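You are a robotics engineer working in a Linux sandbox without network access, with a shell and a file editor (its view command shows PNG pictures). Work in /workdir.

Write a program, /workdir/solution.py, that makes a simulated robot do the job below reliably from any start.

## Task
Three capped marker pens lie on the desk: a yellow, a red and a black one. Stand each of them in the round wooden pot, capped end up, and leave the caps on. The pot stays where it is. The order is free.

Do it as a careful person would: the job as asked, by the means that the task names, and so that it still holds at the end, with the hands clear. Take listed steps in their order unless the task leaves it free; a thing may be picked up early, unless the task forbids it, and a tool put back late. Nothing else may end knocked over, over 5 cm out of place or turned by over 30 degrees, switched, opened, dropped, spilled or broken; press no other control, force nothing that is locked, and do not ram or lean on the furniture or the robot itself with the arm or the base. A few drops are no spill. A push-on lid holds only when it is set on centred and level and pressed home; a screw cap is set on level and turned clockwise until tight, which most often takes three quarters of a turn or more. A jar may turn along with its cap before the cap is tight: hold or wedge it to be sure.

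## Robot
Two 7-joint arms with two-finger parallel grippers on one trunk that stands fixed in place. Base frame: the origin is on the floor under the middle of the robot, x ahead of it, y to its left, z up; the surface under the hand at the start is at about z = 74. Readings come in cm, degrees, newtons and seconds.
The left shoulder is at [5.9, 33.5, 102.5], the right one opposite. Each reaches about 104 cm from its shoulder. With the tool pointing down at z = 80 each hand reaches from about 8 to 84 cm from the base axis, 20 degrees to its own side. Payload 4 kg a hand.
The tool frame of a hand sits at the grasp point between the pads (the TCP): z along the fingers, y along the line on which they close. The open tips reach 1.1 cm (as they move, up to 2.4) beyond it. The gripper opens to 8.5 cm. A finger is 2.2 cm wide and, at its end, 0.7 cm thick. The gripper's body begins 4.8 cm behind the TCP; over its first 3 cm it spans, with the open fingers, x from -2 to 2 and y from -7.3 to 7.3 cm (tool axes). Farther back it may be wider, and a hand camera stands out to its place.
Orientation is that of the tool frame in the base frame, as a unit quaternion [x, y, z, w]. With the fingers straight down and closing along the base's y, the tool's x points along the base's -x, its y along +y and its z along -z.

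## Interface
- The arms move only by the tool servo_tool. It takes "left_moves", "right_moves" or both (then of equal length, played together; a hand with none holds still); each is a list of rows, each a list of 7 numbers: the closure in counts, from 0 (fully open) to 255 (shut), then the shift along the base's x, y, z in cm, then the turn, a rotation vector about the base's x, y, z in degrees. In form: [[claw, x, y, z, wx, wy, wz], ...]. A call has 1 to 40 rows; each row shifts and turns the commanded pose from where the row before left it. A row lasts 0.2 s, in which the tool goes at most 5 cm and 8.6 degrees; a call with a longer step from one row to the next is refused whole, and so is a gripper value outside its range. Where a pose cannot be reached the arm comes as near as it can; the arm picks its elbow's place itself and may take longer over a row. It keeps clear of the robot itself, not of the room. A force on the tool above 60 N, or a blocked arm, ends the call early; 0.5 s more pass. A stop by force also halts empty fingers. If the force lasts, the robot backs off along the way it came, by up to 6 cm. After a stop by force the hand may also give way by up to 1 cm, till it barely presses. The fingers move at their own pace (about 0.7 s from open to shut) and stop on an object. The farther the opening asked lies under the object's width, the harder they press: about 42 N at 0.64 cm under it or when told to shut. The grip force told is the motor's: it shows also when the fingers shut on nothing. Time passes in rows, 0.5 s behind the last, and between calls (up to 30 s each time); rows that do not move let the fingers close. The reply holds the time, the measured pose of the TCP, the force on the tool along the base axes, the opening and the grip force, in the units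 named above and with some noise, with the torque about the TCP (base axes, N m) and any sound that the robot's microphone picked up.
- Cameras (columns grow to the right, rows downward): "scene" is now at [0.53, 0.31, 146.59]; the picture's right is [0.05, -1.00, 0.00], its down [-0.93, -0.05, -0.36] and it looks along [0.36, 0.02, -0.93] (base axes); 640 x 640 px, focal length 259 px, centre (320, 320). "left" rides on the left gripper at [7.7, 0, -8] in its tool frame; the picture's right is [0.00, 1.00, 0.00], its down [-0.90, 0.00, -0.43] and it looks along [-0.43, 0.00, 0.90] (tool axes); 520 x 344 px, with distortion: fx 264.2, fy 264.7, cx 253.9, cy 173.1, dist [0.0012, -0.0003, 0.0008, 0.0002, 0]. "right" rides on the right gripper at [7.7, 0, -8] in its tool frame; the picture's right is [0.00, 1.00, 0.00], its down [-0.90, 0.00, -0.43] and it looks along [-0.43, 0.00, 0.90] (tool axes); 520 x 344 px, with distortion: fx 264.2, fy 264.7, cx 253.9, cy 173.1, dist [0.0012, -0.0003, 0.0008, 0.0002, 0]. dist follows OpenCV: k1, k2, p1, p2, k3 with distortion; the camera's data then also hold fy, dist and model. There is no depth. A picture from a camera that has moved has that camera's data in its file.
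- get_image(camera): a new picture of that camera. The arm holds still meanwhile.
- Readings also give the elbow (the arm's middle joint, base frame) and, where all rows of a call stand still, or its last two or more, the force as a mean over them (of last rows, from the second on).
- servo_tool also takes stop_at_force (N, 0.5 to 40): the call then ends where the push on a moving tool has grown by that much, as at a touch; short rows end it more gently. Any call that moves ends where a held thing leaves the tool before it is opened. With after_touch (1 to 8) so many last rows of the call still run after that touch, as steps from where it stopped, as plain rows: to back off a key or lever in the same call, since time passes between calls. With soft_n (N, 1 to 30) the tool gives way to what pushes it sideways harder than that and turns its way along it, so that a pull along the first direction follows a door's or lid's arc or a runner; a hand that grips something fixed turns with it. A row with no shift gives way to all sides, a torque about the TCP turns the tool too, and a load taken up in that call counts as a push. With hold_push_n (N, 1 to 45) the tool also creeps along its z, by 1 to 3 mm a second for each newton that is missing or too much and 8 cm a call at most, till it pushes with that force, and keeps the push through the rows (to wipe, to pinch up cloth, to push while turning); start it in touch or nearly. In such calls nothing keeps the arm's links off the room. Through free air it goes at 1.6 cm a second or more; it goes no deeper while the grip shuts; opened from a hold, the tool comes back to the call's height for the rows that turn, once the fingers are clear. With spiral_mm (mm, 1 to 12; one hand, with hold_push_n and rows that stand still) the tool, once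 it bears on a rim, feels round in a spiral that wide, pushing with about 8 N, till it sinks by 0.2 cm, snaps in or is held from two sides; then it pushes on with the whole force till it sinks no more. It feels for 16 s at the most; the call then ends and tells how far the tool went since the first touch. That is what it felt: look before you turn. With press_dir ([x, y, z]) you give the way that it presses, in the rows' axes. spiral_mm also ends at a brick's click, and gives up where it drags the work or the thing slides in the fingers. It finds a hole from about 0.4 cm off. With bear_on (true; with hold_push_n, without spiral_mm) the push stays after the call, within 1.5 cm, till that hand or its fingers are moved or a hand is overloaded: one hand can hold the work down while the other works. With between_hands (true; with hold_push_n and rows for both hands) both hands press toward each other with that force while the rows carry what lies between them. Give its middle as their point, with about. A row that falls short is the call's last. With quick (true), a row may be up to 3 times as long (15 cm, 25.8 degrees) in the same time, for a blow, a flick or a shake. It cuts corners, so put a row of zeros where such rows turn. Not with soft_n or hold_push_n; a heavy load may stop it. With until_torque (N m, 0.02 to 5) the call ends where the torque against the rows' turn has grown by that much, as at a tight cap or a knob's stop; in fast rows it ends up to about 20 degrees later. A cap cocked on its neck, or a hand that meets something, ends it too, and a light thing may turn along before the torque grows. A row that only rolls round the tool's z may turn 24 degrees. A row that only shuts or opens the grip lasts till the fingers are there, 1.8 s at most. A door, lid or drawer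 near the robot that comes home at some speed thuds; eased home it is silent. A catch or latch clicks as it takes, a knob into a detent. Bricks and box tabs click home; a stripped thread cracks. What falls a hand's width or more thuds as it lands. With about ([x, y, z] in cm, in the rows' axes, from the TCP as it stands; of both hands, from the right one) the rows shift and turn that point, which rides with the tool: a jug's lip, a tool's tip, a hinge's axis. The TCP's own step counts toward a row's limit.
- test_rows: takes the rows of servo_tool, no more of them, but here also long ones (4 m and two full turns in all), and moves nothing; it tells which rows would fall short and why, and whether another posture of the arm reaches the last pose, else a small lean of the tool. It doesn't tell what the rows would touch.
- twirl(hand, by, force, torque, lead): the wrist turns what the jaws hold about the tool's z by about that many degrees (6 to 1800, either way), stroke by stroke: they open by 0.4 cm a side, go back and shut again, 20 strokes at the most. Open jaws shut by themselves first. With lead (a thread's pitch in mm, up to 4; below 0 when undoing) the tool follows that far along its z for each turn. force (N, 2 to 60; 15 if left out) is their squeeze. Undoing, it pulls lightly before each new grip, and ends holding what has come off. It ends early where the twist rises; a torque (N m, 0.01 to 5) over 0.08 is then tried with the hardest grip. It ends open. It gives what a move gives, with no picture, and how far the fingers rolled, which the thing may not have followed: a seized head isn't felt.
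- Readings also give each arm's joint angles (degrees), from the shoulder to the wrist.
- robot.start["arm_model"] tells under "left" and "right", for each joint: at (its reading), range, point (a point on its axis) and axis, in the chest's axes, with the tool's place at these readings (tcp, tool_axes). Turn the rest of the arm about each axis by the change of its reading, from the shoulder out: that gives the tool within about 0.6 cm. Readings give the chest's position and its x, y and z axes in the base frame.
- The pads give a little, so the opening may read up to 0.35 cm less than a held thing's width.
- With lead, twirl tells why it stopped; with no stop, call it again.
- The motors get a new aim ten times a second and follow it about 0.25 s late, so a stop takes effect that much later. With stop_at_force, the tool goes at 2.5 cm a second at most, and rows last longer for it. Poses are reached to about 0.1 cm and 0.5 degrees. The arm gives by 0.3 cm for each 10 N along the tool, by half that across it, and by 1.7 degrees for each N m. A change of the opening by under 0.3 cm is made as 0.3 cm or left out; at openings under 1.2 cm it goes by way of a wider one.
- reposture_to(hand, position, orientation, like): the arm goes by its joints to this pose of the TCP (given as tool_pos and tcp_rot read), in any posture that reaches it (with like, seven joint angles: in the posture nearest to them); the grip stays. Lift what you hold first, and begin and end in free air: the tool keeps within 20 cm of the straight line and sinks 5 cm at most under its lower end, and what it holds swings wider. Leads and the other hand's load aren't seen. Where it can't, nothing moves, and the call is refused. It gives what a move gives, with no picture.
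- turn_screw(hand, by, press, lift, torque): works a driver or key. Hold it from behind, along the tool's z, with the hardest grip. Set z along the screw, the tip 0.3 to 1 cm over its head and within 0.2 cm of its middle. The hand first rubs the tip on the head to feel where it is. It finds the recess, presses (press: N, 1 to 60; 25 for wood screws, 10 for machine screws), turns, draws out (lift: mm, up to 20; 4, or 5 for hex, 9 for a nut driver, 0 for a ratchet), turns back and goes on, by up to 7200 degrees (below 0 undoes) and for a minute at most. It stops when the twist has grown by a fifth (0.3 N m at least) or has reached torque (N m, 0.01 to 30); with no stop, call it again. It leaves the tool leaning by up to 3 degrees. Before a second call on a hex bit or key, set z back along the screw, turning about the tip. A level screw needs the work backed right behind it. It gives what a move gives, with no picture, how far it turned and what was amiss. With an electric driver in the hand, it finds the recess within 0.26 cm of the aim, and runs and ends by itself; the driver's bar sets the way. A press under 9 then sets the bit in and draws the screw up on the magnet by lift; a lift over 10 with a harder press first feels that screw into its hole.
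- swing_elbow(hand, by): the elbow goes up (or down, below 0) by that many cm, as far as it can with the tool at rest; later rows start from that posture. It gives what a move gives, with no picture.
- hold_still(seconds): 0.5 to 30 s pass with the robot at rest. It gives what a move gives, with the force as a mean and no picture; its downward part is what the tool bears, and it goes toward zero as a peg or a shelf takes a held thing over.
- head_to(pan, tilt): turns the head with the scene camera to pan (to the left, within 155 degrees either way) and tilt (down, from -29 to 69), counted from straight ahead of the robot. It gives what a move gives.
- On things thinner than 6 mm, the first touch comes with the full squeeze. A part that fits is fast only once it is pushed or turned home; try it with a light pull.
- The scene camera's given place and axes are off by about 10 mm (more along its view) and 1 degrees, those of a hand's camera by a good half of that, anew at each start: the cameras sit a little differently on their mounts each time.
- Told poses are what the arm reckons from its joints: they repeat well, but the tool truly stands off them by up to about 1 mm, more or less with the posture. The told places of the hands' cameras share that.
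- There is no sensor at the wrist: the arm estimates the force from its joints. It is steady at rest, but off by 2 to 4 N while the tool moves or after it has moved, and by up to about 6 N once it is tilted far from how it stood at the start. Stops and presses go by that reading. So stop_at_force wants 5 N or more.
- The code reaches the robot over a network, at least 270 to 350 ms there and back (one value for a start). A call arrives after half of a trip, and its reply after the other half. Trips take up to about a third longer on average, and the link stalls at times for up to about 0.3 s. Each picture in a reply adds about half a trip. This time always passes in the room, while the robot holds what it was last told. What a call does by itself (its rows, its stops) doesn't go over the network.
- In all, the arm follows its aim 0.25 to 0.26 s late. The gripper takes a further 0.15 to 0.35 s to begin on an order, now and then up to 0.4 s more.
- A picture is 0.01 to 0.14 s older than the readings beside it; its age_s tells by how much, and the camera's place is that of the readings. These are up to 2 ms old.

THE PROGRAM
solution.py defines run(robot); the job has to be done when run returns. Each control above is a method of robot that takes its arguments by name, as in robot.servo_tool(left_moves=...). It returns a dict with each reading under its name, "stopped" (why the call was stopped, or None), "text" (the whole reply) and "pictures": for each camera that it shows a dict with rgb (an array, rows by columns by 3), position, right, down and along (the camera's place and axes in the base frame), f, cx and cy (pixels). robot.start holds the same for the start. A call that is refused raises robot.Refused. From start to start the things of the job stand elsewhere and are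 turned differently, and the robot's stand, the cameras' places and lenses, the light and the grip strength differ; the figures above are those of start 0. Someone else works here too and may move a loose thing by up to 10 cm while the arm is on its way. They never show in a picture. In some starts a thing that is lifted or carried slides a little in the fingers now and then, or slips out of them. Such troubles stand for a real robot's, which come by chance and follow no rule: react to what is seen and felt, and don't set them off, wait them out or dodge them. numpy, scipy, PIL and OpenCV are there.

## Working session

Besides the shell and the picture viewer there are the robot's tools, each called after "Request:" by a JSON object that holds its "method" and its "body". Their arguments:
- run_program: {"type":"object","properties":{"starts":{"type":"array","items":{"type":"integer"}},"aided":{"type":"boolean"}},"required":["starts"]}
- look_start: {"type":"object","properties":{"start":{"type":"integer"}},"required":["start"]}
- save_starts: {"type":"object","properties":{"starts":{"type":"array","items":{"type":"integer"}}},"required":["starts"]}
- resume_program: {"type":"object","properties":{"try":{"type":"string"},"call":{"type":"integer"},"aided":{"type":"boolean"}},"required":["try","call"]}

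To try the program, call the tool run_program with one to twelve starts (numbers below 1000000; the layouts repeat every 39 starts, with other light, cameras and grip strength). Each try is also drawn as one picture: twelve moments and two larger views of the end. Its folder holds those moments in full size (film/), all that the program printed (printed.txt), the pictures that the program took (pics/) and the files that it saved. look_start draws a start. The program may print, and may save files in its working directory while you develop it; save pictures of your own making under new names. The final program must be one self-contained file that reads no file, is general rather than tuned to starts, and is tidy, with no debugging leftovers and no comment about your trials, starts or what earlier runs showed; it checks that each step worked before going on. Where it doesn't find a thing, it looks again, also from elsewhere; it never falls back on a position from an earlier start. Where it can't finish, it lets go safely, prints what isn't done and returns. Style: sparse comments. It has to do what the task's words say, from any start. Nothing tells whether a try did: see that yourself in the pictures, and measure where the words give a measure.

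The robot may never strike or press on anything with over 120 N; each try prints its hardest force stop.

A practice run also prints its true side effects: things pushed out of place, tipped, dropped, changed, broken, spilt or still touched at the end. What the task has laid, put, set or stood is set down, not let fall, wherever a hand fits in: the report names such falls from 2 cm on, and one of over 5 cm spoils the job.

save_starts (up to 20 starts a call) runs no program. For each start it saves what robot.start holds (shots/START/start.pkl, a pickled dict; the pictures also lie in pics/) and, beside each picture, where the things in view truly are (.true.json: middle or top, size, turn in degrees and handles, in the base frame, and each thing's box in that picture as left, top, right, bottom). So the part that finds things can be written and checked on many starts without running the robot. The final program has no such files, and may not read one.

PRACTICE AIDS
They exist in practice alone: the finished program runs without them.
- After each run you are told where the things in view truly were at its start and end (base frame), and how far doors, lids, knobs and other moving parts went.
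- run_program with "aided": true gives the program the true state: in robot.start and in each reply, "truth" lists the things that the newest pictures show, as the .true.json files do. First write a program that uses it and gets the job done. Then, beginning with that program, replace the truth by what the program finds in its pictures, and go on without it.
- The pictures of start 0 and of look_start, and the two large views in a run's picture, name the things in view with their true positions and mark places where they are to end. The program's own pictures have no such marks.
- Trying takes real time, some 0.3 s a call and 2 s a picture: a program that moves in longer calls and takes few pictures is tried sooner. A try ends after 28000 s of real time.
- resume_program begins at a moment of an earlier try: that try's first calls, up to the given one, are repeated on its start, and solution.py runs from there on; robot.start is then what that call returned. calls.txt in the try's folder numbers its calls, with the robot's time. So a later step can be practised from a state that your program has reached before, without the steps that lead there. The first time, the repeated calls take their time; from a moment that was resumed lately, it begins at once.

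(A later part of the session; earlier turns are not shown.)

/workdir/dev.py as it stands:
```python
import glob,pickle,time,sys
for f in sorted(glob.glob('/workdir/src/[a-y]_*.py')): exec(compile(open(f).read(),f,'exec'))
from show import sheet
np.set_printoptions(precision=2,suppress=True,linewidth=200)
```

```bash
cd /workdir && cat src/d_view.py src/e_find.py
```

```text
class View:
    """A picture with its camera; `mount` is the camera's shift and turn from where it is said to be."""

    def __init__(self, picture, camera):
        self.camera = camera
        self.rgb = np.ascontiguousarray(picture["rgb"], dtype=np.uint8)
        self.focal = np.array([picture["f"], picture.get("fy", picture["f"])], float)
        self.centre = np.array([picture["cx"], picture["cy"]], float) - PIXEL_OFFSET
        if picture.get("dist") is not None:
            matrix = np.array([[self.focal[0], 0, self.centre[0]], [0, self.focal[1], self.centre[1]], [0, 0, 1]])
            self.rgb = cv2.undistort(self.rgb, matrix, np.array(picture["dist"], float))
        self.told_pos = np.array(picture["position"], float)
        self.told_rot = Rotation.from_matrix(np.c_[picture["right"], picture["down"], picture["along"]]).as_matrix()
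        self.clear = np.ones(self.rgb.shape[:2], np.uint8)
        self.place(np.zeros(6))

    def place(self, mount):
        self.pos = self.told_pos + self.told_rot @ mount[:3]
        self.rot = self.told_rot @ turn(mount[3:])

    def project(self, points):
        local = (points - self.pos) @ self.rot
        return self.centre + self.focal * local[..., :2] / np.maximum(local[..., 2:], 1e-3)

    def rays(self, pixels):
        flat = (np.asarray(pixels, float) - self.centre) / self.focal
        return unit(np.concatenate([flat, np.ones_like(flat[..., :1])], axis=-1) @ self.rot.T)

    def on_level(self, pixels, z):
        rays = self.rays(pixels)
        return self.pos + rays * ((z - self.pos[2]) / rays[..., 2:])

    def sample(self, image, points, interpolation=cv2.INTER_LINEAR):
        """An image of this view, read at a 2-D array of points in space."""
        pixels = np.clip(self.project(points), -9, 9999).astype(np.float32)
        return cv2.remap(image, pixels, None, interpolation)

    def sees(self, points):
        return self.sample(self.clear, points, cv2.INTER_NEAREST) > 0

    def hide(self, margin):
        """Mark the parts of the picture that the robot itself covers."""
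        self.clear = np.zeros(self.rgb.shape[:2], np.uint8)
        self.clear[2:-2, 2:-2] = 1
        ring = np.linspace(0, 2 * np.pi, 12, endpoint=False)
        for *centre, radius in self.body + [0, 0, 0, margin]:
            line = centre - self.pos
            if line @ self.rot[:, 2] > radius + 1.0:
                across = unit(np.cross(line, self.rot[:, 0]))
                rim = np.outer(np.cos(ring), across) + np.outer(np.sin(ring), np.cross(unit(line), across))
                cv2.fillConvexPoly(self.clear, self.project(centre + rim * radius * 1.15).astype(np.int32), 0)

    @cached_property
    def features(self):
        grey = cv2.cvtColor(self.rgb, cv2.COLOR_RGB2GRAY)
        points, looks = cv2.SIFT_create(contrastThreshold=0.015).detectAndCompute(grey, self.clear)
        return np.array([point.pt for point in points]) - 0.25, np.sqrt(looks / looks.sum(axis=1, keepdims=True))

    @cached_property
    def tones(self):
        """For each pixel, from 0 to 1, how much it looks like each pen and like wood; and its brightness next to wood."""
        red, green, blue = np.moveaxis(cv2.GaussianBlur(self.rgb.astype(np.float32), (0, 0), 0.5), 2, 0)
        hue = (green - blue) / np.maximum(red - blue, 8)
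        vivid = (red - np.minimum(green, blue)) / (red + 8)
        typical = (hue > 0.25) & (hue < 0.62) & (vivid > 0.45) & (red > 90)
        wood_hue, wood_light = (np.median(hue[typical]), np.median(red[typical])) if typical.any() else (0.4, 190.0)
        hue, light = hue - float(wood_hue), red / float(wood_light)
        return {"yellow": ramp(hue, 0.14, 0.26) * ramp(vivid, 0.42, 0.56) * ramp(light, 0.3, 0.45),
                "red": ramp(hue + float(wood_hue), 0.22, 0.1) * ramp(vivid, 0.42, 0.56) * ramp(light, 0.25, 0.4),
                "black": ramp(light, 0.62, 0.42) * ramp(vivid, 0.72, 0.55),
                "wood": ramp(np.abs(hue), 0.26, 0.18) * ramp(vivid + 0.2 * np.minimum(light, 1), 0.62, 0.72),
                "light": light, "shade": np.log(green + 12)}


def meet(pos_a, rays_a, pos_b, rays_b):
    """Where two bundles of rays come closest, and the angle in radians by which they miss."""
    cos = (rays_a * rays_b).sum(axis=-1)
    base = pos_b - pos_a
    on_a, on_b = (rays_a * base).sum(axis=-1), (rays_b * base).sum(axis=-1)
    spread = np.maximum(1 - cos ** 2, 1e-6)
    far_a, far_b = (on_a - cos * on_b) / spread, (cos * on_a - on_b) / spread
    miss = (np.cross(rays_a, rays_b) * base).sum(axis=-1) / np.sqrt(spread)
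    middle = (pos_a + far_a[..., None] * rays_a + pos_b + far_b[..., None] * rays_b) / 2
    return middle, miss / np.maximum(np.hypot(far_a, far_b), 1.0)


def matches(one, other):
    """Pixels of two views that seem to show the same spots on or over the desk."""
    pairs = cv2.BFMatcher().knnMatch(one.features[1], other.features[1], k=2)
    index = np.array([(a.queryIdx, a.trainIdx) for a, b in pairs if a.distance < 0.8 * b.distance], int).reshape(-1, 2)
    here, there = one.features[0][index[:, 0]], other.features[0][index[:, 1]]
    spots, miss = meet(one.pos, one.rays(here), other.pos, other.rays(there))
    fair = (np.abs(miss) < 0.05) & (spots[:, 2] > DESK - 6) & (spots[:, 2] < DESK + 24)
    return one, here[fair], other, there[fair]


def calibrate(views, known, slack):
    """The mount of one camera at which its views agree with each other and with views that are placed already."""
    pairs = [matches(view, other) for i, view in enumerate(views) for other in views[:i] + known]

    def misses(mount):
        for view in views:
            view.place(mount)
        angles = [meet(a.pos, a.rays(here), b.pos, b.rays(there))[1] for a, here, b, there in pairs]
        return np.r_[np.concatenate(angles) * 260, mount / slack * 0.3]

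    mount = np.zeros(6)
    for scale in (3.0, 1.0, 0.5):
        mount = least_squares(misses, mount, loss="cauchy", f_scale=scale).x
    if (np.abs(misses(mount)) < 1).sum() < 40:
        raise Trouble(f"the {views[0].camera} camera sees too little to be calibrated")
    return mount


FINE = 0.25


def radii(reach, cell=FINE):
    span = np.arange(-int(reach / cell) - 1, int(reach / cell) + 2) * cell
    return np.hypot(*np.meshgrid(span, span))


def spread(image, mask):
    """The mean of an image under a mask, at every place."""
    return cv2.filter2D(np.float32(image), -1, np.float32(mask / mask.sum()), borderType=cv2.BORDER_CONSTANT)


def blend(layers, seen):
    return (np.array(layers) * seen).sum(axis=0) / np.maximum(np.sum(seen, axis=0), 1)


def peak(score):
    return np.unravel_index(np.argmax(score), score.shape)


def desk_plane(z, cell=FINE):
    return level_grid(GRID[0, 0], GRID[-1, -1] + CELL, cell, z)


def spot_pot(views):
    """Where the pot is: the one round patch of wood whose grain crosses the desk's."""
    plane = desk_plane(DESK + 5.5)
    grain = []
    for view in views:
        shade = cv2.GaussianBlur(view.sample(view.tones["shade"], plane), (0, 0), 0.8)
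        wood = cv2.erode(view.sample(view.tones["wood"], plane), np.ones((5, 5)))
        grain.append(ramp(np.abs(np.gradient(shade, axis=1)), 0.015, 0.06) * wood)
    grain = ramp(spread(blend(grain, [view.sees(plane) for view in views]), radii(1) <= 1), 0.1, 0.45)
    score = spread(grain, radii(6.5) <= 6.5) - 0.5 * spread(grain, np.abs(radii(10) - 9) <= 1)
    return fit_pot(views, plane[peak(score)]) if score.max() > 0.4 else None


def fit_pot(views, guess):
    """The middle of the pot's mouth, a dark disc in a lighter ring."""
    plane = level_grid(guess - 11, guess + 11, 0.1, POT_TOP - 2)
    seen = [view.sees(plane) for view in views]
    light = blend([np.minimum(view.sample(view.tones["light"], plane), 0.8) for view in views], seen)
    wood = blend([view.sample(view.tones["wood"], plane) for view in views], seen)
    pens = blend([view.sample(view.tones["red"] + view.tones["yellow"], plane) for view in views], seen)
    radius = radii(5.2, 0.1)
    ring, throat = (radius > 4.0) & (radius < 5.2), (radius > 1.5) & (radius < 3.6)
    score = spread(light * wood + pens * 0.5, ring) - spread(light * (1 - pens) + pens * 0.5, throat)
    score[np.linalg.norm((plane - guess)[..., :2], axis=-1) > 5] = -1
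    return np.r_[plane[peak(score)][:2], DESK] if score.max() > 0.1 else None


def pot_unmoved(before, now, pot):
    """Whether a later picture from the same place still shows the pot's grain where it was, as far as it shows it."""
    plane = level_grid(pot - 6, pot + 6, FINE, DESK + 5.5)
    seen = before.sees(plane) & now.sees(plane) & (np.linalg.norm((plane - pot)[..., :2], axis=-1) < 5.8)
    details = []
    for view in (before, now):
        shade = view.sample(view.tones["shade"], plane)
        details.append(cv2.GaussianBlur(shade, (0, 0), 1.0) - cv2.GaussianBlur(shade, (0, 0), 4.0))
        seen &= cv2.erode(view.sample(view.tones["wood"], plane), np.ones((3, 3))) > 0.5
    if (before.sees(plane) & now.sees(plane)).mean() < 0.25:
        return True
    return seen.sum() > 100 and np.corrcoef(details[0][seen], details[1][seen])[0, 1] > 0.45


def behind_pot(pot, eye, points):
    hidden = np.zeros(points.shape[:-1], bool)
    if pot is not None:
        for z, radius in ((DESK + 2.5, POT_BELLY), (DESK + 6.0, POT_BELLY), (POT_TOP - 0.5, POT_RIM)):
            share = (z - points[..., 2:]) / (eye[2] - points[..., 2:] + 1e-6)
            crossing = points + share * (eye - points)
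            hidden |= (share[..., 0] > 0) & (np.linalg.norm((crossing - pot)[..., :2], axis=-1) < radius)
    return hidden


def strips(view, tone, pens, along, across):
    """A tone of the view, read along and across each of some pens, and the points of their axes where it was read."""
    tails, axes = (np.array([getattr(pen, name) for pen in pens])[:, None] for name in ("tail", "axis"))
    cos = np.abs((unit(tails + axes * PEN_LENGTH - view.pos) * axes).sum(axis=-1))
    end_face = CAP_RADIUS * cos / np.sqrt(1.05 - cos ** 2)
    spine = tails + (along + end_face * (along > PEN_LENGTH))[..., None] * axes
    points = spine[:, :, None] + across[:, None] * unit(np.cross(axes, spine - view.pos))[:, :, None]
    return view.sample(view.tones[tone], points.reshape(len(pens), -1, 3)).reshape(points.shape[:-1]), spine


def likeness(views, pens, pot=None, start=0.0):
    """For each of some guesses at one pen, from -1 to 1, how well the views show it there, from `start` to its cap."""
    along = np.r_[-0.8, -0.4, np.linspace(start + 0.2, PEN_LENGTH - 0.2, 16), PEN_LENGTH + 0.4, PEN_LENGTH + 0.8]
    within = (along > 0) & (along < PEN_LENGTH)
    weights = np.where(within, 1.0, 1.5) * ((along > 0) | (start == 0))
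    total, count = 0.0, 0.0
    for view in views:
        tone, spine = strips(view, pens[0].colour, pens, along, np.array([-1.3, -0.95, -0.5, 0.0, 0.5, 0.95, 1.3]))
        core, flanks = tone[..., 2:5].mean(axis=-1), tone[..., [0, 1, 5, 6]].mean(axis=-1)
        seen = view.sees(spine) & ~behind_pot(pot, view.pos, spine)
        total += (np.where(within, core - flanks, -core) * weights * seen).sum(axis=1)
        count += (seen & within).sum(axis=1)
    return total / np.maximum(count, 9)


def spot_pens(views, colour, pot, near=None):
    """(score, pen) for the bars of a colour that lie on the desk, best first; either end may be the cap."""
    plane = desk_plane(PEN_Z) if near is None else level_grid(near - 20, near + 20, FINE, PEN_Z)
    seen = [view.sees(plane) & ~behind_pot(pot, view.pos, plane) for view in views]
    tone, wood = (blend([view.sample(view.tones[name], plane) for view in views], seen) for name in (colour, "wood"))
    x, y = np.meshgrid(*[np.arange(-9, 9.01, FINE)] * 2, indexing="ij")
    angles, scores = np.arange(0, 180, 4), []
    for cos, sin, _ in map(heading, angles):
        along, across = np.abs(x * cos + y * sin), y * cos - x * sin
        core, ends = (along < 6.8) & (np.abs(across) < 0.45), (np.abs(along - 8.2) < 0.7) & (np.abs(across) < 0.45)
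        flanks = [(along < 6.8) & (np.abs(across - side) < 0.4) for side in (-1.5, 1.5)]
        score = spread(tone, core) - 0.5 * spread(tone, ends) - np.maximum(*(spread(tone, flank) for flank in flanks))
        scores.append(score * (0.3 + 0.7 * spread(wood, flanks[0] | flanks[1])) if colour == "black" else score)
    angles, score, found = angles[np.argmax(scores, axis=0)], np.max(scores, axis=0), []
    while score.max() > 0.1 and len(found) < 4:
        index = peak(score)
        found.append((score[index], lying(colour, plane[index], angles[index])))
        score[found[-1][1].distance(plane) < 3] = 0
    return found


def settle(views, pen, pot):
    """The place near a guess where a lying pen matches the views best, and how well."""
    steps = np.stack(np.meshgrid(*[np.linspace(-1, 1, 5)] * 3), axis=-1).reshape(-1, 3)
    for reach in (0.8, 0.4, 0.2, 0.1):
        side, angle = np.cross(UP, pen.axis), bearing(pen.axis)
        pens = [lying(pen.colour, pen.middle + a * pen.axis + b * side / 2, angle + 4 * c) for a, b, c in steps * reach]
        scores = likeness(views, pens, pot)
        a, b, c = np.average(steps, axis=0, weights=np.exp((scores - scores.max()) / 0.01)) * reach
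        pen = lying(pen.colour, pen.middle + a * pen.axis + b * side / 2, angle + 4 * c)
    return pen, likeness(views, [pen], pot)[0]


def cap_step(view, pen, pot):
    """The step that both edges of a pen show where its cap should begin, less the one they show at the other end."""
    near, across = np.linspace(0.4, 1.6, 13), np.arange(0.3, 1.2, 0.04)
    along = np.r_[PEN_LENGTH - CAP_LENGTH + near, PEN_LENGTH - CAP_LENGTH - near, CAP_LENGTH - near, CAP_LENGTH + near]
    edges = []
    for side in (-1, 1):
        tone, spine = strips(view, pen.colour, [pen], along, side * across)
        edges.append(np.minimum.accumulate(np.maximum(tone[0], across < 0.4), axis=1).sum(axis=1) * 0.04)
    widths = np.reshape(edges, (2, 2, 2, -1)).mean(axis=-1)
    step = widths[..., 0] - widths[..., 1]
    step = np.maximum(step.sum(axis=0) - np.maximum(np.abs(step[0] - step[1]) - 0.08, 0), 0)
    step *= (view.sees(spine) & ~behind_pot(pot, view.pos, spine)).reshape(2, -1).all(axis=1)
    return step[0] - step[1]


def measure_pen(view, guess, pot):
    """A lying pen as a close view shows it, near a guess; None if it is not there."""
    found = spot_pens([view], guess.colour, pot, near=guess.middle)
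    if not found or found[0][0] < 0.4:
        return None
    pen, score = settle([view], found[0][1], pot)
    if score < 0.55:
        return None
    if pen.axis @ guess.axis < 0:
        pen = pen.reversed()
    step = cap_step(view, pen, pot)
    if step < -0.07:
        pen = pen.reversed()
    pen.cap_seen = abs(step) > 0.07
    return pen


def spot_potted(views, colour, pot):
    """The pen of a colour whose upper end stands out of the pot, or None."""
    tops = [top for top in level_grid((-6.4, -6.4), (6.5, 6.5), 0.32, 0).reshape(-1, 3) if np.linalg.norm(top) < 6.5]
    pens = []
    for top, share in product(tops, (0.22, -0.4)):
        lean = top * (1 - share) / PEN_LENGTH
        pens.append(Pen(colour, np.r_[(pot + top * share)[:2], POT_FLOOR + 0.2], lean + UP * np.sqrt(1 - lean @ lean)))
    scores = likeness(views, pens, start=PEN_LENGTH - CAP_LENGTH)
    return pens[np.argmax(scores)] if scores.max() > 0.4 else None


def spot_held(views, held, pos, rot, pot):
    """The pen in the tool frame, moved to where the views show it if it has clearly slid or tipped in the fingers."""
    pinch = held.at(CAP_HOLD)
    guesses = [held]
    for tip, slide in product(np.arange(-30, 31, 2.5), np.arange(-1, 2.1, 0.5)):
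        axis = turn([0, tip, 0]) @ held.axis
        guesses.append(Pen(held.colour, pinch - axis * (CAP_HOLD + slide), axis))
    scores = likeness(views, [guess.from_frame(pos, rot) for guess in guesses], pot)
    scores -= [0.02 * guess.apart(held) for guess in guesses]
    return guesses[np.argmax(scores)] if scores.max() > max(0.5, scores[0] + 0.15) else held


def map_clutter(views, pot):
    """A bound on the height of what stands on the desk, and where the desk is bare.

    Space is free where some view looks through it at bare wood or at a pattern that lies flat.
    """
    plane = desk_plane(DESK + 0.25)
    seen = np.array([view.sees(plane) & ~behind_pot(pot, view.pos, plane) for view in views])
    wood = seen & [view.sample(view.tones["wood"], plane) > 0.5 for view in views]
    glare = ~wood & [view.sample(view.tones["light"], plane) > 0.85 for view in views]
    under_pot = np.linalg.norm((plane - pot)[..., :2], axis=-1) < POT_BELLY + 1
    bare = under_pot | (wood.sum(axis=0) >= np.maximum(0.55 * (seen & ~glare).sum(axis=0), 1))
    labels = ndimage.label(ndimage.binary_opening(bare, radii(0.5) <= 0.5))[0]
    bare = labels == np.argmax(np.bincount(labels[labels > 0], minlength=1))
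    bare = cv2.morphologyEx(np.uint8(bare), cv2.MORPH_CLOSE, np.uint8(radii(1.3) <= 1.3)) > 0
    front = np.argmax(bare.mean(axis=1) > 0.3)

    shades = [cv2.GaussianBlur(view.sample(view.tones["shade"], plane), (0, 0), 1.0) for view in views]
    details = [shade - cv2.GaussianBlur(shade, (0, 0), 3.0) for shade in shades]
    power = [cv2.GaussianBlur(detail ** 2, (0, 0), 4.0) + 2e-4 for detail in details]
    agreed = np.zeros((len(views), *bare.shape), int)
    for i, j in combinations(range(len(views)), 2):
        shared = cv2.GaussianBlur(details[i] * details[j], (0, 0), 4.0) / np.sqrt(power[i] * power[j])
        agreed[[i, j]] += (shared > 0.8) & seen[i] & seen[j]

    height = np.full(GRID.shape[:2], TALLEST)
    for view, wooden, votes in zip(views, wood, agreed):
        free = wooden & bare
        free[:front + 2] = True
        free = cv2.morphologyEx(np.uint8(free), cv2.MORPH_CLOSE, np.uint8(radii(0.5) <= 0.5))
        free |= cv2.erode(free | (votes >= 2), np.uint8(radii(1.5) <= 1.5))
        for level in np.arange(0, TALLEST, CELL):
            hit = view.pos + (GRID - view.pos) * (view.pos[2] - DESK) / (view.pos[2] - DESK - level)
            index = np.float32((hit - GRID[0, 0])[..., 1::-1] / FINE)
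            height[(cv2.remap(free, index, None, cv2.INTER_NEAREST) > 0) & (height > level)] = level
    height[:front // 2 + 2] = height[under_pot[::2, ::2]] = 0
    slim = ndimage.grey_opening(height, footprint=radii(1.3, CELL) <= 1.3)
    height[(slim == 0) & (height <= 3)] = 0
    overhang = ndimage.grey_dilation(np.minimum(height, 4.0), footprint=radii(1.0, CELL) <= 1.0)
    return np.maximum(height, overhang), bare[::2, ::2]
```

```bash
cd /workdir && cat src/f_plan.py src/g_move.py
```

```text
FINGER_TIP, FINGER_HALF = 2.35, 1.1
APPROACH_GAP, RELEASE_GAP = 3.2, 3.0
CAP_HOLD = 11.8
SLANTS = (55, 62, 48, 68)
HOVER, HIGH_HOVER = 5.0, 16.0
LEAN, FOOT_OUT = 8.0, 1.1


@dataclass
class Grip:
    arm: "Arm"
    hold: float
    slant: float
    flip: bool = False
    cost: float = 0.0

    def key(self, pen):
        return pen.colour, self.arm.side, self.hold, self.slant, self.flip

    def pose(self, pen, world):
        """The tool pose that pinches a lying pen `hold` from its tail, the fingers at `slant` to its length.

        The hand leans over the cap end, or over the tail if flipped, with its camera on top.
        """
        sin, cos = np.sin(np.radians(self.slant)), np.cos(np.radians(self.slant))
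        sense = -1 if self.flip else 1
        z, x = -cos * sense * pen.axis - sin * UP, -sin * sense * pen.axis + cos * UP
        rot = np.c_[x, np.cross(z, x), z]
        beside = pen.at(self.hold) + np.outer([-2.2, -1.3, 1.3, 2.2], rot[:, 1])
        lowest = 0.15 if world.lookup(world.inside, beside).min() > 0.3 else 0.33
        depth = CAP_RADIUS - lowest
        back = depth * cos / sin
        ahead = min(depth * sin / max(cos, 1e-6), 2 * FINGER_HALF / sin - back)
        corner = pen.at(self.hold + sense * (ahead - back) / 2)
        corner[2] = DESK + lowest
        return corner - FINGER_TIP * z + FINGER_HALF * x, rot


@dataclass
class Stand:
    """How a pen goes into the pot: the bearing of the fingers and the side that the pen leans to."""
    toward: float
    side: float
    cost: float = 0.0

    def pose(self, held, pot):
        back = unit(np.array([0.0, 0.0, -1.0]) + held.axis * held.axis[2])
        in_tool = np.c_[held.axis, back, np.cross(held.axis, back)]
        behind = -heading(self.toward)
        rot = turn(heading(self.side + 90) * LEAN) @ np.c_[UP, behind, np.cross(UP, behind)] @ in_tool.T
        foot = np.array([pot[0], pot[1], POT_FLOOR + 0.1]) + heading(self.side) * FOOT_OUT
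        return foot - rot @ held.tail, rot


def by_cost(plans, limit=np.inf):
    return sorted((plan for plan in plans if plan.cost < limit), key=lambda plan: plan.cost)


def tightness(gap, wanted):
    return (max(0.0, wanted - gap) / 0.6) ** 2


def reach_cost(arm, poses):
    """The cost of the best posture at the worst of the poses; infinite where one is out of reach."""
    if any(np.linalg.norm(pos - 20 * rot[:, 2] - arm.other.rest[0]) < 22 for pos, rot in poses):
        return np.inf
    options = [arm.kin.postures(pos, rot) for pos, rot in poses]
    return max(option[0][0] if option else np.inf for option in options)


def grip_cost(world, grip, pen, least):
    pos, rot = grip.pose(pen, world)
    spheres = carried(hand_spheres(APPROACH_GAP), pos, rot)
    gap = min(world.clearance(spheres[4:], pen.colour), world.clearance(spheres[:4], pen.colour) + 0.7)
    if gap < least:
        return np.inf
    return (tightness(gap, 1.8) + reach_cost(grip.arm, [(pos, rot), (pos + UP * HIGH_HOVER, rot)])
            + grip.arm.reluctance + 3 * world.failures[grip.key(pen)])


def entry_height(world):
    """How far a pen is raised from the pot's floor to pass over the rim and the other pens."""
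    return max([POT_TOP] + [pen.at(PEN_LENGTH)[2] for pen in world.potted.values()]) + 2.5 - POT_FLOOR


def plan_stands(world, arm, held):
    """Ways to stand the held pen in the pot, best first."""
    hand = hand_spheres(RELEASE_GAP)
    others = list(world.potted.values())
    best = {}
    for toward, offset in product(arm.kin.outward * -np.arange(15, 136, 15), np.arange(-120, 121, 20)):
        stand = Stand(toward, toward + offset)
        pos, rot = stand.pose(held, world.pot)
        gap = min(world.clearance(carried(hand[4:], pos, rot), held.colour),
                  world.clearance(carried(hand[:4], pos, rot), held.colour, pot=False))
        shaft = held.from_frame(pos, rot).at(np.linspace(1, PEN_LENGTH, 8))
        crowding = sum(tightness(pen.distance(shaft).min() - BODY_RADIUS, 0.3) for pen in others)
        stand.cost = tightness(gap, 1.2) + crowding + (0 if others else (offset / 40) ** 2)
        stand.cost += 2 * world.failures[held.colour, toward, stand.side]
        best[toward] = by_cost([stand, best.get(toward, stand)])[0]
    for stand in best.values():
        pos, rot = stand.pose(held, world.pot)
        stand.cost += reach_cost(arm, [(pos, rot), (pos + UP * entry_height(world), rot)])
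    return by_cost(best.values(), 30)


def plan_upright(world, arm, stand):
    """Where to turn the held pen upright: near the hand, low, and away from the pot and the desk's edge."""
    pos, rot = stand.pose(arm.held, world.pot)
    places = np.array([pos + heading(angle) * out + UP * up
                       for angle, out, up in product(range(0, 360, 15), (12, 15, 18), range(3, 18, 2))])
    gaps = world.clearance(carried(arm.shape(), 0, rot) + np.c_[places, np.zeros(len(places))][:, None], arm.held.colour)
    costs = ((np.linalg.norm((places - arm.pose[0])[:, :2], axis=1) / 14) ** 2 + ((places[:, 2] - pos[2]) / 7) ** 2
             + (np.maximum(0, world.front + 12 - places[:, 0]) / 4) ** 2 + np.maximum(0, 3.5 - gaps) ** 2)
    options = [(costs[i] + reach_cost(arm, [(places[i], rot)]), i) for i in np.argsort(costs)[:60] if gaps[i] > 1.5]
    return [(places[i], rot) for cost, i in sorted(options) if np.isfinite(cost)]


def stand_costs(world, arms, colour):
    """For each arm and slant, the cost of standing a pen that is held like that."""
    sample = lying(colour, world.pot, 0)
    costs = {}
    for arm, slant in product(arms, SLANTS):
        held = sample.in_frame(*Grip(arm, CAP_HOLD, slant).pose(sample, world))
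        stands = plan_stands(world, arm, held)
        if stands:
            costs[arm, slant] = stands[0].cost + ((slant - SLANTS[0]) / 12) ** 2
    return costs


def plan_cap_grips(world, pen, standing, least=0.7):
    """Slanted grips on the cap, from which the pen can go straight into the pot, best first."""
    grips = [Grip(arm, CAP_HOLD, slant, cost=cost) for (arm, slant), cost in standing.items()]
    for grip in grips:
        grip.cost += grip_cost(world, grip, pen, least)
    return by_cost(grips)


def plan_body_grips(world, pen, arms, least=0.3):
    """Grips that serve to shift a pen on the desk, best first."""
    grips = [Grip(arm, hold, slant, flip, ((hold - 7) / 3) ** 2 + ((90 - slant) / 35) ** 2)
             for arm, hold, slant, flip in product(arms, (7, 4.5, 9, 2, 12), (90, 72, 55), (False, True))]
    for grip in grips:
        grip.cost += grip_cost(world, grip, pen, least)
    return by_cost(grips)


def clear_places(world, pen, arm):
    """(cost, pen) for places near a pen where it can lie on bare desk with room to take it by its cap, best first."""
    offsets = level_grid((-20, -20), (20.1, 20.1), 2.0, 0.0).reshape(-1, 3)
    moves = np.c_[offsets, np.zeros(len(offsets))][:, None]
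    places = []
    for spin in range(-180, 180, 15):
        turned = lying(pen.colour, pen.middle, bearing(pen.axis) + spin)
        body = turned.spheres() + moves
        hand = carried(hand_spheres(APPROACH_GAP), *Grip(arm, CAP_HOLD, SLANTS[0]).pose(turned, world)) + moves
        gap = np.minimum(world.clearance(body, pen.colour), world.clearance(hand, pen.colour))
        edge = body[..., 0].min(axis=1) - world.front
        fine = (gap > 1.2) & (edge > 4) & (world.lookup(world.inside, body[..., :3]).min(axis=1) > 2.2)
        cost = ((offsets ** 2).sum(axis=1) / 12 ** 2 + (spin / 70) ** 2 + (np.maximum(0, 3 - gap) / 1.2) ** 2
                + (np.maximum(0, 10 - edge) / 4) ** 2)
        places += [(cost[i], Pen(pen.colour, turned.tail + offsets[i], turned.axis)) for i in np.flatnonzero(fine)]
    return sorted(places, key=lambda entry: entry[0])


def plan_shift(world, pen, arms, standing):
    """(cost, grip, place) for moving a pen to where it can then be taken by its cap."""
    grips = plan_body_grips(world, pen, arms)
    best = (np.inf, None, None)
    for cost, place in clear_places(world, pen, arms[0])[:400] if grips else []:
        if cost + grips[0].cost + min(standing.values(), default=0) > best[0]:
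            break
        for then in plan_cap_grips(world, place, standing, least=1.2)[:1]:
            for grip in grips[:8]:
                total = cost + then.cost + grip.cost
                if total < best[0]:
                    total += shift_cost(world, grip, pen, place)
                    best = min(best, (total, grip, place), key=lambda entry: entry[0])
    return best


def shift_cost(world, grip, pen, place):
    """The cost of carrying a pen just above the desk to a place; infinite where that cannot be done."""
    spin, way = wrap(bearing(place.axis) - bearing(pen.axis)), place.middle - pen.middle
    steps = [lying(pen.colour, pen.middle + share * way, bearing(pen.axis) + share * spin)
             for share in np.linspace(0, 1, 13)]
    poses = [grip.pose(step, world) for step in steps]
    hand = hand_spheres(APPROACH_GAP)
    swept = np.array([np.vstack([carried(hand, *pose), step.spheres()]) for pose, step in zip(poses, steps)])
    gaps = world.clearance(swept + np.r_[UP, 0], pen.colour)
    if gaps.min() < min(1.0, gaps[0] - 0.1):
        return np.inf
    joints, worst = None, 0.0
    for pos, rot in poses[::3]:
        options = grip.arm.kin.postures(pos, rot, joints)
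        if not options or joints is not None and np.abs(options[0][1] - joints).max() > 90:
            return np.inf
        worst, joints = max(worst, options[0][0]), options[0][1]
    return worst + tightness(gaps[-1], 2.0)


class Link:
    """The robot's controls, with the latest readings kept."""

    def __init__(self, robot):
        self.robot = robot
        self.state = dict(robot.start)

    def call(self, name, **arguments):
        try:
            reply = getattr(self.robot, name)(**arguments)
        except self.robot.Refused as error:
            raise Refusal(str(error)) from error
        self.state.update(reply)
        return reply


class Arm:
    """One arm's moves, each of them checked."""

    def __init__(self, link, world, side, reluctance):
        self.link, self.world, self.side, self.reluctance = link, world, side, reluctance
        self.kin = Kinematics(link.state, side)
        self.rest = np.array([38.0, self.kin.outward * 42, DESK + 35]), attitude(0, self.kin.outward * 20)
        self.gap_asked = OPEN_GAP
        self.other = None
        self.held = None

    def reading(self, name):
        return np.array(self.link.state[f"{self.side}_{name}"], float)

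    @property
    def pose(self):
        return self.reading("tool_pos"), Rotation.from_quat(self.reading("tcp_rot")).as_matrix()

    @property
    def holding(self):
        return 0.95 < self.reading("finger_gap") < 1.9 and self.reading("grip_force") > 8

    def shape(self):
        hand = hand_spheres(max(float(self.reading("finger_gap")), 1.6))
        return hand if self.held is None else np.vstack([hand, self.held.spheres()])

    def body(self):
        shoulder, elbow, wrist = self.kin.forward(self.reading("joint angles"))[2][1::2]
        links = np.vstack([np.linspace(shoulder, elbow, 9), np.linspace(elbow, wrist, 7)])
        hand = carried(hand_spheres(float(self.reading("finger_gap"))), *self.pose)
        return np.vstack([hand, np.c_[links, np.full(len(links), 5.5)]])

    def rows(self, steps):
        claw = int(np.clip(round((OPEN_GAP - self.gap_asked) / GAP_PER_COUNT), 0, 255))
        return {f"{self.side}_moves": [[claw, *map(float, step)] for step in steps]}

    def fingers(self, gap):
        if gap != self.gap_asked:
            self.gap_asked = gap
            self.link.call("servo_tool", **self.rows(np.zeros((1, 6))))

    def check_load(self):
        if self.held is not None and not self.holding:
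            colour, self.held = self.held.colour, None
            raise Trouble(f"the {colour} pen slipped out of the fingers")

    def check_arrival(self, stopped, pos):
        self.check_load()
        if stopped or np.linalg.norm(self.pose[0] - pos) > 1.0:
            raise Trouble(f"the {self.side} arm fell short: {stopped or 'out of reach'}")

    def glide(self, pos, rot=None, step=2.0, feel=None):
        """Go in a straight line. With `feel` (N) the move ends at a touch; tells whether it did."""
        start, axes = self.pose
        move = np.r_[pos - start, turn_between(axes, axes if rot is None else rot)]
        count = int(np.clip(np.ceil(max(np.linalg.norm(move[:3]) / step, np.linalg.norm(move[3:]) / 6)), 1, 40))
        guard = {"stop_at_force": feel} if feel else {}
        stopped = self.link.call("servo_tool", **self.rows([move / count] * count), **guard)["stopped"]
        if stopped and feel:
            self.check_load()
            return True
        self.check_arrival(stopped, pos)
        return False

    def lower(self, pos, rot, step, feel, expected=-np.inf):
        """Go down to a pose or a touch, and tell whether it touched; above `expected`, a touch has to repeat."""
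        level = np.inf
        while self.glide(pos, rot, step, feel):
            if self.pose[0][2] > level - 0.2 or self.pose[0][2] < expected:
                return True
            level = self.pose[0][2]
        return False

    def gaps(self, start, end):
        """The clearance along the way from one posture to another."""
        shape, count = self.shape(), int(np.abs(end - start).max() / 2.5) + 3
        swept = np.array([carried(shape, *self.kin.forward(joints)[:2]) for joints in np.linspace(start, end, count)])
        gap = self.world.clearance(swept, self.held and self.held.colour)
        gap = np.minimum(gap, (swept[..., 2] - swept[..., 3]).min(axis=1) - DESK)
        other = carried(self.other.shape(), *self.other.pose)
        apart = np.linalg.norm(swept[:, :, None, :3] - other[:, :3], axis=-1) - swept[:, :, None, 3] - other[:, 3]
        gap = np.minimum(gap, apart.min(axis=(1, 2)) - 2)
        if self.held is not None:
            gap = np.minimum(gap, swept[:, -5, 0] - self.world.front - 4)
        return gap

    def route(self, start, end):
        """Postures that lead clear of everything from `start` to `end`, over the lowest way that serves."""
        first, last = self.kin.forward(start)[0], self.kin.forward(end)[0]
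        direct = self.gaps(start, end)
        wanted = min(1.5, direct[0] - 0.2, direct[-1] - 0.2)

        def clear(a, b):
            path = np.array([self.kin.forward(joints)[0] for joints in np.linspace(a, b, 7)])
            bow = np.linalg.norm(path - np.linspace(path[0], path[-1], 7), axis=1).max()
            return bow < 8 and path[:, 2].min() > path[[0, -1], 2].min() - 3 and self.gaps(a, b).min() >= wanted

        if clear(start, end):
            return [start, end]
        for level in max(first[2], last[2]) + np.array([0.0, 4.0, 8.0, 14.0, 22.0]):
            stops = [start]
            for share in np.linspace(0, 1, 5):
                joints = start + share * (end - start)
                pos = first + share * (last - first)
                joints = self.kin.refine(joints, np.r_[pos[:2], level], self.kin.forward(joints)[1])
                if joints is not None and self.kin.room(joints) > 3:
                    stops.append(joints)
            stops.append(end)
            way = [0]
            while way[-1] is not None and way[-1] < len(stops) - 1:
                way.append(next((i for i in range(len(stops) - 1, way[-1], -1) if clear(stops[way[-1]], stops[i])), None))
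            if way[-1] is not None:
                return [stops[i] for i in way]
        return None

    def swing(self, start, end):
        """Go by the joints to a posture; tells whether the robot would."""
        pos, rot = self.kin.forward(end)[:2]
        try:
            reply = self.link.call("reposture_to", hand=self.side, position=pos.tolist(), like=end.tolist(),
                                   orientation=Rotation.from_matrix(rot).as_quat().tolist())
        except Refusal:
            return False
        self.check_arrival(reply["stopped"], pos)
        return True

    def steer(self, start, end):
        """Lead the tool along the way that it takes between two postures; tells whether that is in reach."""
        for count in (5, 10, 15, 20, 25, 30, 35, 40):
            poses = [self.pose] + [self.kin.forward(joints)[:2] for joints in np.linspace(start, end, count + 1)[1:]]
            steps = np.array([np.r_[b[0] - a[0], turn_between(a[1], b[1])] for a, b in zip(poses, poses[1:])])
            longest = np.linalg.norm(steps.reshape(-1, 2, 3), axis=2).max(axis=0)
            if (longest < (2.0, 6.0)).all():
                break
        if (longest > (4.5, 8.4)).any() or "fall short" in self.link.call("test_rows", **self.rows(steps))["text"]:
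            return False
        self.check_arrival(self.link.call("servo_tool", **self.rows(steps))["stopped"], poses[-1][0])
        return True

    def travel(self, pos, rot):
        """Go through free air to a pose, in a posture that leaves the joints some room."""
        means = (self.swing, self.steer) if self.held is None else (self.steer, self.swing)
        for choice in range(4):
            start = self.reading("joint angles")
            options = self.kin.postures(pos, rot, start)
            end = self.kin.refine(options[choice][1], pos, rot) if choice < len(options) else None
            way = None if end is None else self.route(start, end)
            if way and all(any(go(a, b) for go in means) for a, b in zip(way, way[1:])):
                return
        raise NoWay(f"the {self.side} arm finds no clear way")

    def travel_to_any(self, poses):
        for pos, rot in poses[:5]:
            try:
                return self.travel(pos, rot)
            except NoWay:
                continue
        raise NoWay(f"the {self.side} arm finds no clear way")

    def rise(self, height):
        pos = self.pose[0]
        if pos[2] < height:
            self.glide(np.r_[pos[:2], height])

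    def park(self):
        if np.linalg.norm(self.pose[0] - self.rest[0]) > 1:
            self.travel(*self.rest)
```

```bash
cd /workdir && cat src/h_eyes.py src/i_job.py dbg.py data.py
```

```text
# x, y toward the arm's own side, height over the desk, lean, bearing toward the arm's own side
SURVEY = [(34, 30, 28, 0, 40), (36, 14, 26, 0, 165), (38, 8, 26, 0, 100), (41, 18, 30, -20, 10),
          (33, 6, 30, 0, 0), (41, -4, 28, -20, -10), (33, -16, 28, 0, -10), (36, -6, 28, 0, -65)]
HAND_CAMERA = np.array([7.7, 0.0, -8.0])


class Eyes:
    """Takes pictures from where they are needed, and calibrates each camera before its first use."""

    def __init__(self, link, world, arms):
        self.link, self.world, self.arms = link, world, arms
        self.mounts = {}

    def view(self, camera):
        view = View(self.link.call("get_image", camera=camera)["pictures"][camera], camera)
        view.body = np.vstack([arm.body() for arm in self.arms])
        view.place(self.mounts.get(camera, np.zeros(6)))
        view.hide(margin=0.0 if camera in self.mounts else 0.8)
        return view

    def overview(self):
        for arm in self.arms:
            arm.park()
        if np.abs(np.subtract(self.link.state["head pan, tilt"], HEAD)).max() > 1:
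            self.link.call("head_to", pan=HEAD[0], tilt=HEAD[1])
        return self.view("scene")

    def survey(self, arm):
        """Views of the whole desk by a hand's camera, and last one by the head's."""
        arm.other.park()
        arm.fingers(OPEN_GAP)
        views, out = [], arm.kin.outward
        for x, y, height, lean, toward in SURVEY:
            try:
                arm.travel(np.array([x, out * y, DESK + height]), attitude(lean, out * toward))
                views.append(self.view(arm.side))
            except NoWay:
                continue
        scene = self.overview()
        for camera, own, known, slack in ((arm.side, views, [], 0.6), ("scene", [scene], views, 1.0)):
            if camera not in self.mounts:
                self.mounts[camera] = calibrate(own, known, slack)
                for view in own:
                    view.hide(margin=0.0)
        return views + [scene]

    def ready(self, arm):
        if arm.side not in self.mounts:
            self.survey(arm)
        arm.other.park()

    def look_at(self, target, distance, slope=90.0):
        """A hand camera's view of a point, from straight above it or down a slope."""
        for arm in self.arms:
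            options, joints = [], arm.reading("joint angles")
            for toward, extra in product(range(-120, 121, 30), (0, 5, 10)):
                rot = attitude(90 - slope - 12, toward)
                sight = heading(toward) * np.cos(np.radians(slope)) - UP * np.sin(np.radians(slope))
                pos = target - sight * (distance + extra) - rot @ HAND_CAMERA
                if self.world.clearance(carried(arm.shape(), pos, rot)) > 2.5 and reach_cost(arm, [(pos, rot)]) < 20:
                    options.append((arm.kin.postures(pos, rot, joints)[0][0] + extra / 2, pos, rot))
            if options:
                self.ready(arm)
                arm.travel_to_any([pose for _, *pose in sorted(options, key=lambda option: option[0])])
                return self.view(arm.side)
        raise NoWay("no hand can look there")


class Job:
    def __init__(self, robot):
        self.link, self.world = Link(robot), World()
        self.arms = [Arm(self.link, self.world, "right", 0.0), Arm(self.link, self.world, "left", 8.0)]
        self.arms[0].other, self.arms[1].other = self.arms[::-1]
        self.eyes = Eyes(self.link, self.world, self.arms)
        self.scene = None
        self.survey = []
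        self.surveys = 0
        self.pot_looked_into = False
        self.taken = None

    def map_desk(self):
        self.surveys += 1
        views = self.eyes.survey(self.arms[0 if self.surveys != 3 else 1])
        pot = spot_pot(views[-1:])
        self.world.pot = spot_pot(views) if pot is None else pot
        if self.world.pot is None:
            raise Trouble("the pot is not in sight")
        self.world.set_clutter(*map_clutter(views, self.world.pot))
        self.survey, self.scene, self.pot_looked_into = views, views[-1], False

    def follow_pot(self):
        """Take a new overview; if the pot is no longer where it was, find it again."""
        world, before, self.scene = self.world, self.scene, self.eyes.overview()
        if not pot_unmoved(before, self.scene, world.pot):
            pot = spot_pot([self.scene])
            if pot is None:
                self.survey = []
                raise Trouble("the pot is not in sight")
            if np.linalg.norm(pot - world.pot) > 0.7:
                world.potted = {pen.colour: pen.from_frame(pot - world.pot, np.eye(3)) for pen in world.potted.values()}
                world.pot, self.pot_looked_into = pot, False

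    def look_into_pot(self):
        world = self.world
        views = [self.eyes.look_at(world.pot, 34), self.eyes.look_at(world.pot + UP * 12, 24, slope=55)]
        pot = fit_pot(views[:1], world.pot)
        if pot is None:
            self.survey = []
            raise Trouble("the pot is not where it was seen")
        found = [spot_potted(views, colour, pot) for colour in COLOURS]
        world.pot, world.potted, self.pot_looked_into = pot, {pen.colour: pen for pen in found if pen}, True

    def find_lying(self, colour):
        pot, known = self.world.pot, self.world.lying.pop(colour, None)
        if known:
            pen, score = settle([self.scene], known, pot)
            if score > 0.35 and pen.apart(known) < 0.9:
                return known
        guesses = [pen for views in ([self.scene], self.survey) for _, pen in spot_pens(views, colour, pot)[:2]]
        for i, guess in enumerate(guesses):
            if all(np.linalg.norm(guess.middle - earlier.middle) > 4 for earlier in guesses[:i]):
                try:
                    pen = measure_pen(self.eyes.look_at(guess.middle, 24), guess, pot)
                except NoWay:
                    continue
                if pen:
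                    return pen
        return None

    def take_stock(self):
        if not self.survey:
            self.map_desk()
        else:
            if not self.pot_looked_into:
                self.look_into_pot()
            self.follow_pot()
        if not self.pot_looked_into:
            self.look_into_pot()
        for colour in COLOURS:
            if colour in self.world.potted:
                self.world.lying.pop(colour, None)
            elif pen := self.find_lying(colour):
                self.world.lying[colour] = pen

    def advance(self):
        """Stand the pen that is easiest to take, or else shift one to where it can be taken."""
        world = self.world
        standing = {colour: stand_costs(world, self.arms, colour) for colour in world.lying}
        plans = [(grip.cost, grip, pen, None) for pen in world.lying.values() if pen.cap_seen
                 for grip in plan_cap_grips(world, pen, standing[pen.colour])[:1]]
        if min((plan[0] for plan in plans), default=np.inf) > 8:
            for pen in world.lying.values():
                cost, grip, place = plan_shift(world, pen, self.arms, standing[pen.colour])
                plans.append((cost + 3, grip, pen, place))
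        cost, grip, pen, place = min(plans, key=lambda plan: plan[0], default=(np.inf, None, None, None))
        if not np.isfinite(cost):
            self.survey = []
            raise Trouble("no pen is in sight and in reach")
        world.failures[grip.key(pen)] += 1
        self.pick(grip, pen)
        if place:
            self.lay(grip, place)
        else:
            self.stand(grip.arm)
        world.failures[grip.key(pen)] -= 1

    def check_pot(self):
        view = self.eyes.view("scene")
        return view if pot_unmoved(self.scene, view, self.world.pot) else None

    def pick(self, grip, pen):
        world, arm = self.world, grip.arm
        self.eyes.ready(arm)
        arm.fingers(APPROACH_GAP)
        pos, rot = grip.pose(pen, world)
        arm.travel(pos + UP * HIGH_HOVER, rot)
        if not self.check_pot():
            raise Trouble("the pot has been moved")
        arm.travel(pos + UP * HOVER, rot)
        seen = measure_pen(self.eyes.view(arm.side), pen, world.pot)
        if seen is None or seen.apart(pen) > 1.2:
            del world.lying[pen.colour]
            raise Trouble(f"the {pen.colour} pen is not where it was")
        pos, rot = grip.pose(seen, world)
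        arm.glide(pos + UP * 3, rot)
        if arm.lower(pos + UP, rot, 0.5, 10) or arm.lower(pos, rot, 0.25, 8) and arm.pose[0][2] > pos[2] + 0.55:
            raise Trouble(f"the fingers met something at the {pen.colour} pen")
        arm.fingers(0.0)
        del world.lying[pen.colour]
        if not arm.holding:
            raise Trouble(f"the fingers missed the {pen.colour} pen")
        arm.held, self.taken = seen.in_frame(*arm.pose), (grip, seen)
        arm.glide(arm.pose[0] + UP * 1.5)

    def lay(self, grip, place):
        arm = grip.arm
        pos, rot = grip.pose(place, self.world)
        arm.glide(pos + UP * 1.5, rot)
        arm.lower(pos, rot, 0.25, 6, expected=pos[2] + 0.4)
        arm.held = None
        arm.fingers(APPROACH_GAP)
        self.world.lying[place.colour] = place
        arm.glide(pos + UP * HOVER)

    def stand(self, arm):
        world = self.world
        inward = max(0.0, world.front + 8 - arm.held.from_frame(*arm.pose).middle[0])
        arm.glide(arm.pose[0] + [inward, 0, 2])
        for _ in range(4):
            stand = self.bring_over_pot(arm)
            if stand is None:
                arm.rise(POT_TOP + 21)
                self.follow_pot()
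            elif self.put_in(arm, stand):
                return
        raise Trouble(f"the {arm.held.colour} pen does not go into the pot")

    def bring_over_pot(self, arm):
        """Turn the pen upright and hold it over the pot; None if the pot turns out to have been moved."""
        world = self.world
        stand = self.best_stand(arm)
        arm.travel_to_any(plan_upright(world, arm, stand))
        scene = self.check_pot()
        if not scene:
            return None
        held = spot_held([scene], arm.held, *arm.pose, world.pot)
        if held is not arm.held:
            arm.held = held
            stand = self.best_stand(arm)
        pos, rot = stand.pose(arm.held, world.pot)
        arm.travel(pos + UP * entry_height(world), rot)
        return stand if self.check_pot() else None

    def best_stand(self, arm):
        for stand in plan_stands(self.world, arm, arm.held):
            return stand
        raise Trouble(f"the {arm.side} hand has no room at the pot")

    def put_in(self, arm, stand):
        """Lower the pen until it rests on the pot's floor and let go; if it meets anything else, draw it out."""
        pos, rot = stand.pose(arm.held, self.world.pot)
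        above = pos + UP * entry_height(self.world)
        self.pot_looked_into = False
        arm.glide(above, rot)
        blocked = arm.lower(pos + UP * 2.2, rot, 0.5, 7)
        if blocked or not arm.lower(pos - UP * 0.7, rot, 0.15, 5, expected=pos[2] + 0.4):
            self.world.failures[arm.held.colour, stand.toward, stand.side] += 1
            arm.glide(above, rot)
            return False
        pen, arm.held = arm.held.from_frame(*arm.pose), None
        arm.fingers(RELEASE_GAP)
        self.world.potted[pen.colour] = pen
        arm.glide(arm.pose[0] - rot[:, 2] * 4 + UP * 2, step=1.0)
        arm.glide(arm.pose[0] + UP * 5)
        return True

    def put_back(self, arm):
        """Lay the held pen on a clear part of the desk."""
        grip, pen = self.taken
        places = [place for _, place in clear_places(self.world, pen, arm)[:200]
                  if np.isfinite(grip_cost(self.world, grip, place, 1.0))]
        for place in places[:3] + [pen]:
            pos, rot = grip.pose(place, self.world)
            try:
                arm.travel(pos + UP * 3, rot)
            except NoWay:
                continue
            return self.lay(grip, place)

    def recover(self):
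        """Leave both hands empty and above the things on the desk."""
        self.pot_looked_into = False
        for arm in self.arms:
            if arm.held is not None:
                arm.glide(arm.pose[0] + UP * 2)
                self.put_back(arm)
            if arm.held is None:
                arm.fingers(max(arm.gap_asked, APPROACH_GAP))
                arm.rise(POT_TOP + 10)

    def finish(self):
        """Work until all pens are seen standing in the pot, or the tries are used up."""
        troubled = False
        for _ in range(24):
            try:
                if troubled:
                    self.recover()
                self.take_stock()
                if len(self.world.potted) == len(COLOURS):
                    break
                self.advance()
                troubled = False
            except Trouble as trouble:
                print(f"{trouble}; looking again")
                troubled = True
                if self.surveys > 4:
                    break


def run(robot):
    job = Job(robot)
    job.finish()
    try:
        job.recover()
        for arm in job.arms:
            arm.park()
    except Trouble as trouble:
        print(f"the hands could not be parked: {trouble}")
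    missing = [colour for colour in COLOURS if colour not in job.world.potted]
    print(f"not done: not seen standing in the pot: {', '.join(missing)}" if missing else "all three pens stand in the pot")


import pickle as _pickle, builtins as _b, time as _time
np.set_printoptions(precision=2,suppress=True,linewidth=220)
_LOG=open('log.txt','w',buffering=1); _SHOTS=[]; _J=[]
def _log(*a): _b.print('%6.1f'%(_J[0].link.state['time_s'] if _J else 0),*a,file=_LOG)
def print(*a): _log('PRINT',*a); _b.print(*a)
def _fmt(x):
    if isinstance(x,Pen): return f'Pen({x.colour} mid={x.middle} b={bearing(x.axis):.0f} up={np.degrees(np.arcsin(x.axis[2])):.0f} cap={x.cap_seen})'
    if isinstance(x,Grip): return f'Grip({x.arm.side} {x.hold} {x.slant} {x.flip} c={x.cost:.1f})'
    if isinstance(x,Stand): return f'Stand({x.toward:.0f} {x.side:.0f} c={x.cost:.1f})'
    if isinstance(x,View): return f'V{getattr(x,"n","")}'
    if isinstance(x,Arm): return x.side
    if isinstance(x,(list,tuple)): return '['+', '.join(map(_fmt,x[:4]))+']'
    if isinstance(x,(float,np.floating)): return '%.2f'%x
    if isinstance(x,(Job,World,Eyes,dict)): return ''
    if isinstance(x,np.ndarray) and x.size>7: return '..'
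    return str(x)
def _trace(owner,name,args=True,result=True):
    f=owner[name] if isinstance(owner,dict) else getattr(owner,name)
    def g(*a,**k):
        if not result: _log(name,*map(_fmt,a))
        t=_time.process_time(); r=f(*a,**k); t=_time.process_time()-t
        if result: _log('  ',name,*(map(_fmt,a) if args else []),'->',_fmt(r),'cpu %.1f'%t if t>2 else '')
        return r
    owner.__setitem__(name,g) if isinstance(owner,dict) else setattr(owner,name,g)
for _n in('spot_pot','fit_pot','measure_pen','spot_potted','cap_step'): _trace(globals(),_n)
for _n in('calibrate','plan_shift','pot_unmoved'): _trace(globals(),_n,args=False)
_held=spot_held
def spot_held(views,held,*a):
    r=_held(views,held,*a); _log('   held',views[0].n,'like %.2f'%likeness(views,[held.from_frame(*a[:2])],a[2])[0],'same' if r is held else f'CHANGED {r.tail-held.tail}'); return r
for _n in('pick','lay','put_in','put_back','recover','map_desk'): _trace(Job,_n,result=False)
_trace(Arm,'lower',args=False)
_call=Link.call
def _c(self,name,**k):
    try: r=_call(self,name,**k)
    except Refusal as e: _log('   REFUSED',name,str(e)[:90]); raise
    if name=='test_rows' and 'fall short' in r['text']: _log('   short',r['text'][:160].replace('\n',' '))
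    heard=[l for l in r.get('text','').split('\n') if 'sound' in l or 'heard' in l]
    if r.get('stopped') or heard: _log('   !',name,str(r.get('stopped'))[:75],heard,[a.pose[0] for a in _J[0].arms if a.pose[0][2]<105],[a.reading('contact_force') for a in _J[0].arms if a.pose[0][2]<105])
    if name=='get_image':
        p=dict(r['pictures'][k['camera']]); p['cam']=k['camera']; p['tag']=''; p['mount']=_J[0].eyes.mounts.get(k['camera'])
        p['state']={k:v for k,v in self.state.items() if k not in('pictures','text','arm_model')}; _SHOTS.append(p)
    return r
Link.call=_c
_view=Eyes.view
def _v(self,camera):
    v=_view(self,camera); v.n=len(_SHOTS)-1; return v
Eyes.view=_v
_init=Job.__init__
def _i(self,robot): _init(self,robot); _J.append(self)
Job.__init__=_i
_run=run
def run(robot):
    try: _run(robot)
    finally:
        _log('END',_fmt(list(_J[0].world.potted.values())),_J[0].world.pot)
        _pickle.dump(_SHOTS,open('shots.pkl','wb'))
exec(open('/workdir/dev.py').read()); exec(open('/workdir/aid.py').read())
import json
def true_things(start):
    T={}
    out=[]
    for s in (start%39,):
        for f in glob.glob(f'/workdir/shots/{s}/pics/*.true.json'):
            d=json.load(open(f)); out+= d if isinstance(d,list) else d.get('things',[])
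    return out
def load(run):
    S=pickle.load(open(f'/workdir/runs/{run}/shots.pkl','rb')); return S
def truth_of(start):
    T=true_things(start); pot=truth_pot(T); dx=pot*0
    mat=[t for t in T if t['name']=='mouse mat'][0]; off=np.round((np.array(mat['centre'])-[38.4,-32.6,74.1])/5)*5
    pens={}
    for c,b,a in(('yellow',(35,15.9),-90),('red',(35.8,-15.5),-91),('black',(25.9,-20.6),-90)):
        b=np.r_[b,PEN_Z]+off
        near=[np.array(t['centre']) for t in T if t['name']=='marker pen' and np.linalg.norm(np.array(t['centre'])-b)<1]
        if near: b=near[0]
        pens[c]=Pen(c,b-6.1*heading(a),heading(a))
    return pot,pens,off,T
RUNS9=[39,41,43,44,46,48,49,53,58,64,70,75]
START=pickle.load(open('/workdir/shots/0/start.pkl','rb'))
def body(state):
    out=[]
    for side in('right','left'):
        kin=KIN[side]; pos=np.array(state[side+'_tool_pos']); rot=Rotation.from_quat(state[side+'_tcp_rot']).as_matrix()
        pts=kin.forward(np.array(state[side+'_joint angles']))[2][1::2]
        links=np.vstack([np.linspace(pts[0],pts[1],9),np.linspace(pts[1],pts[2],7)])
        out+=[carried(hand_spheres(max(state[side+'_finger_gap'],1.0)),pos,rot),np.c_[links,np.full(len(links),5.5)]]
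    return np.vstack(out)
KIN={s:Kinematics(START,s) for s in('right','left')}
def views_of(run,cache={}):
    S=load(run); V=[View(p,p['cam']) for p in S]
    for v,p in zip(V,S): v.tag=p['tag']; v.state=p['state']; v.body=body(p['state']); v.hide(0.8)
    return V
def surveyed(start):
    V=views_of(f'009_start{start}'); fn=f'/workdir/v/m{start}.npy'
    try: m,ms=np.load(fn)
    except OSError:
        m=calibrate(V[1:9],[],0.6); ms=calibrate(V[:1],V[1:9],1.0); np.save(fn,[m,ms])
    for v in V: v.place(ms if v.camera=='scene' else m); v.hide(0)
    return V
```

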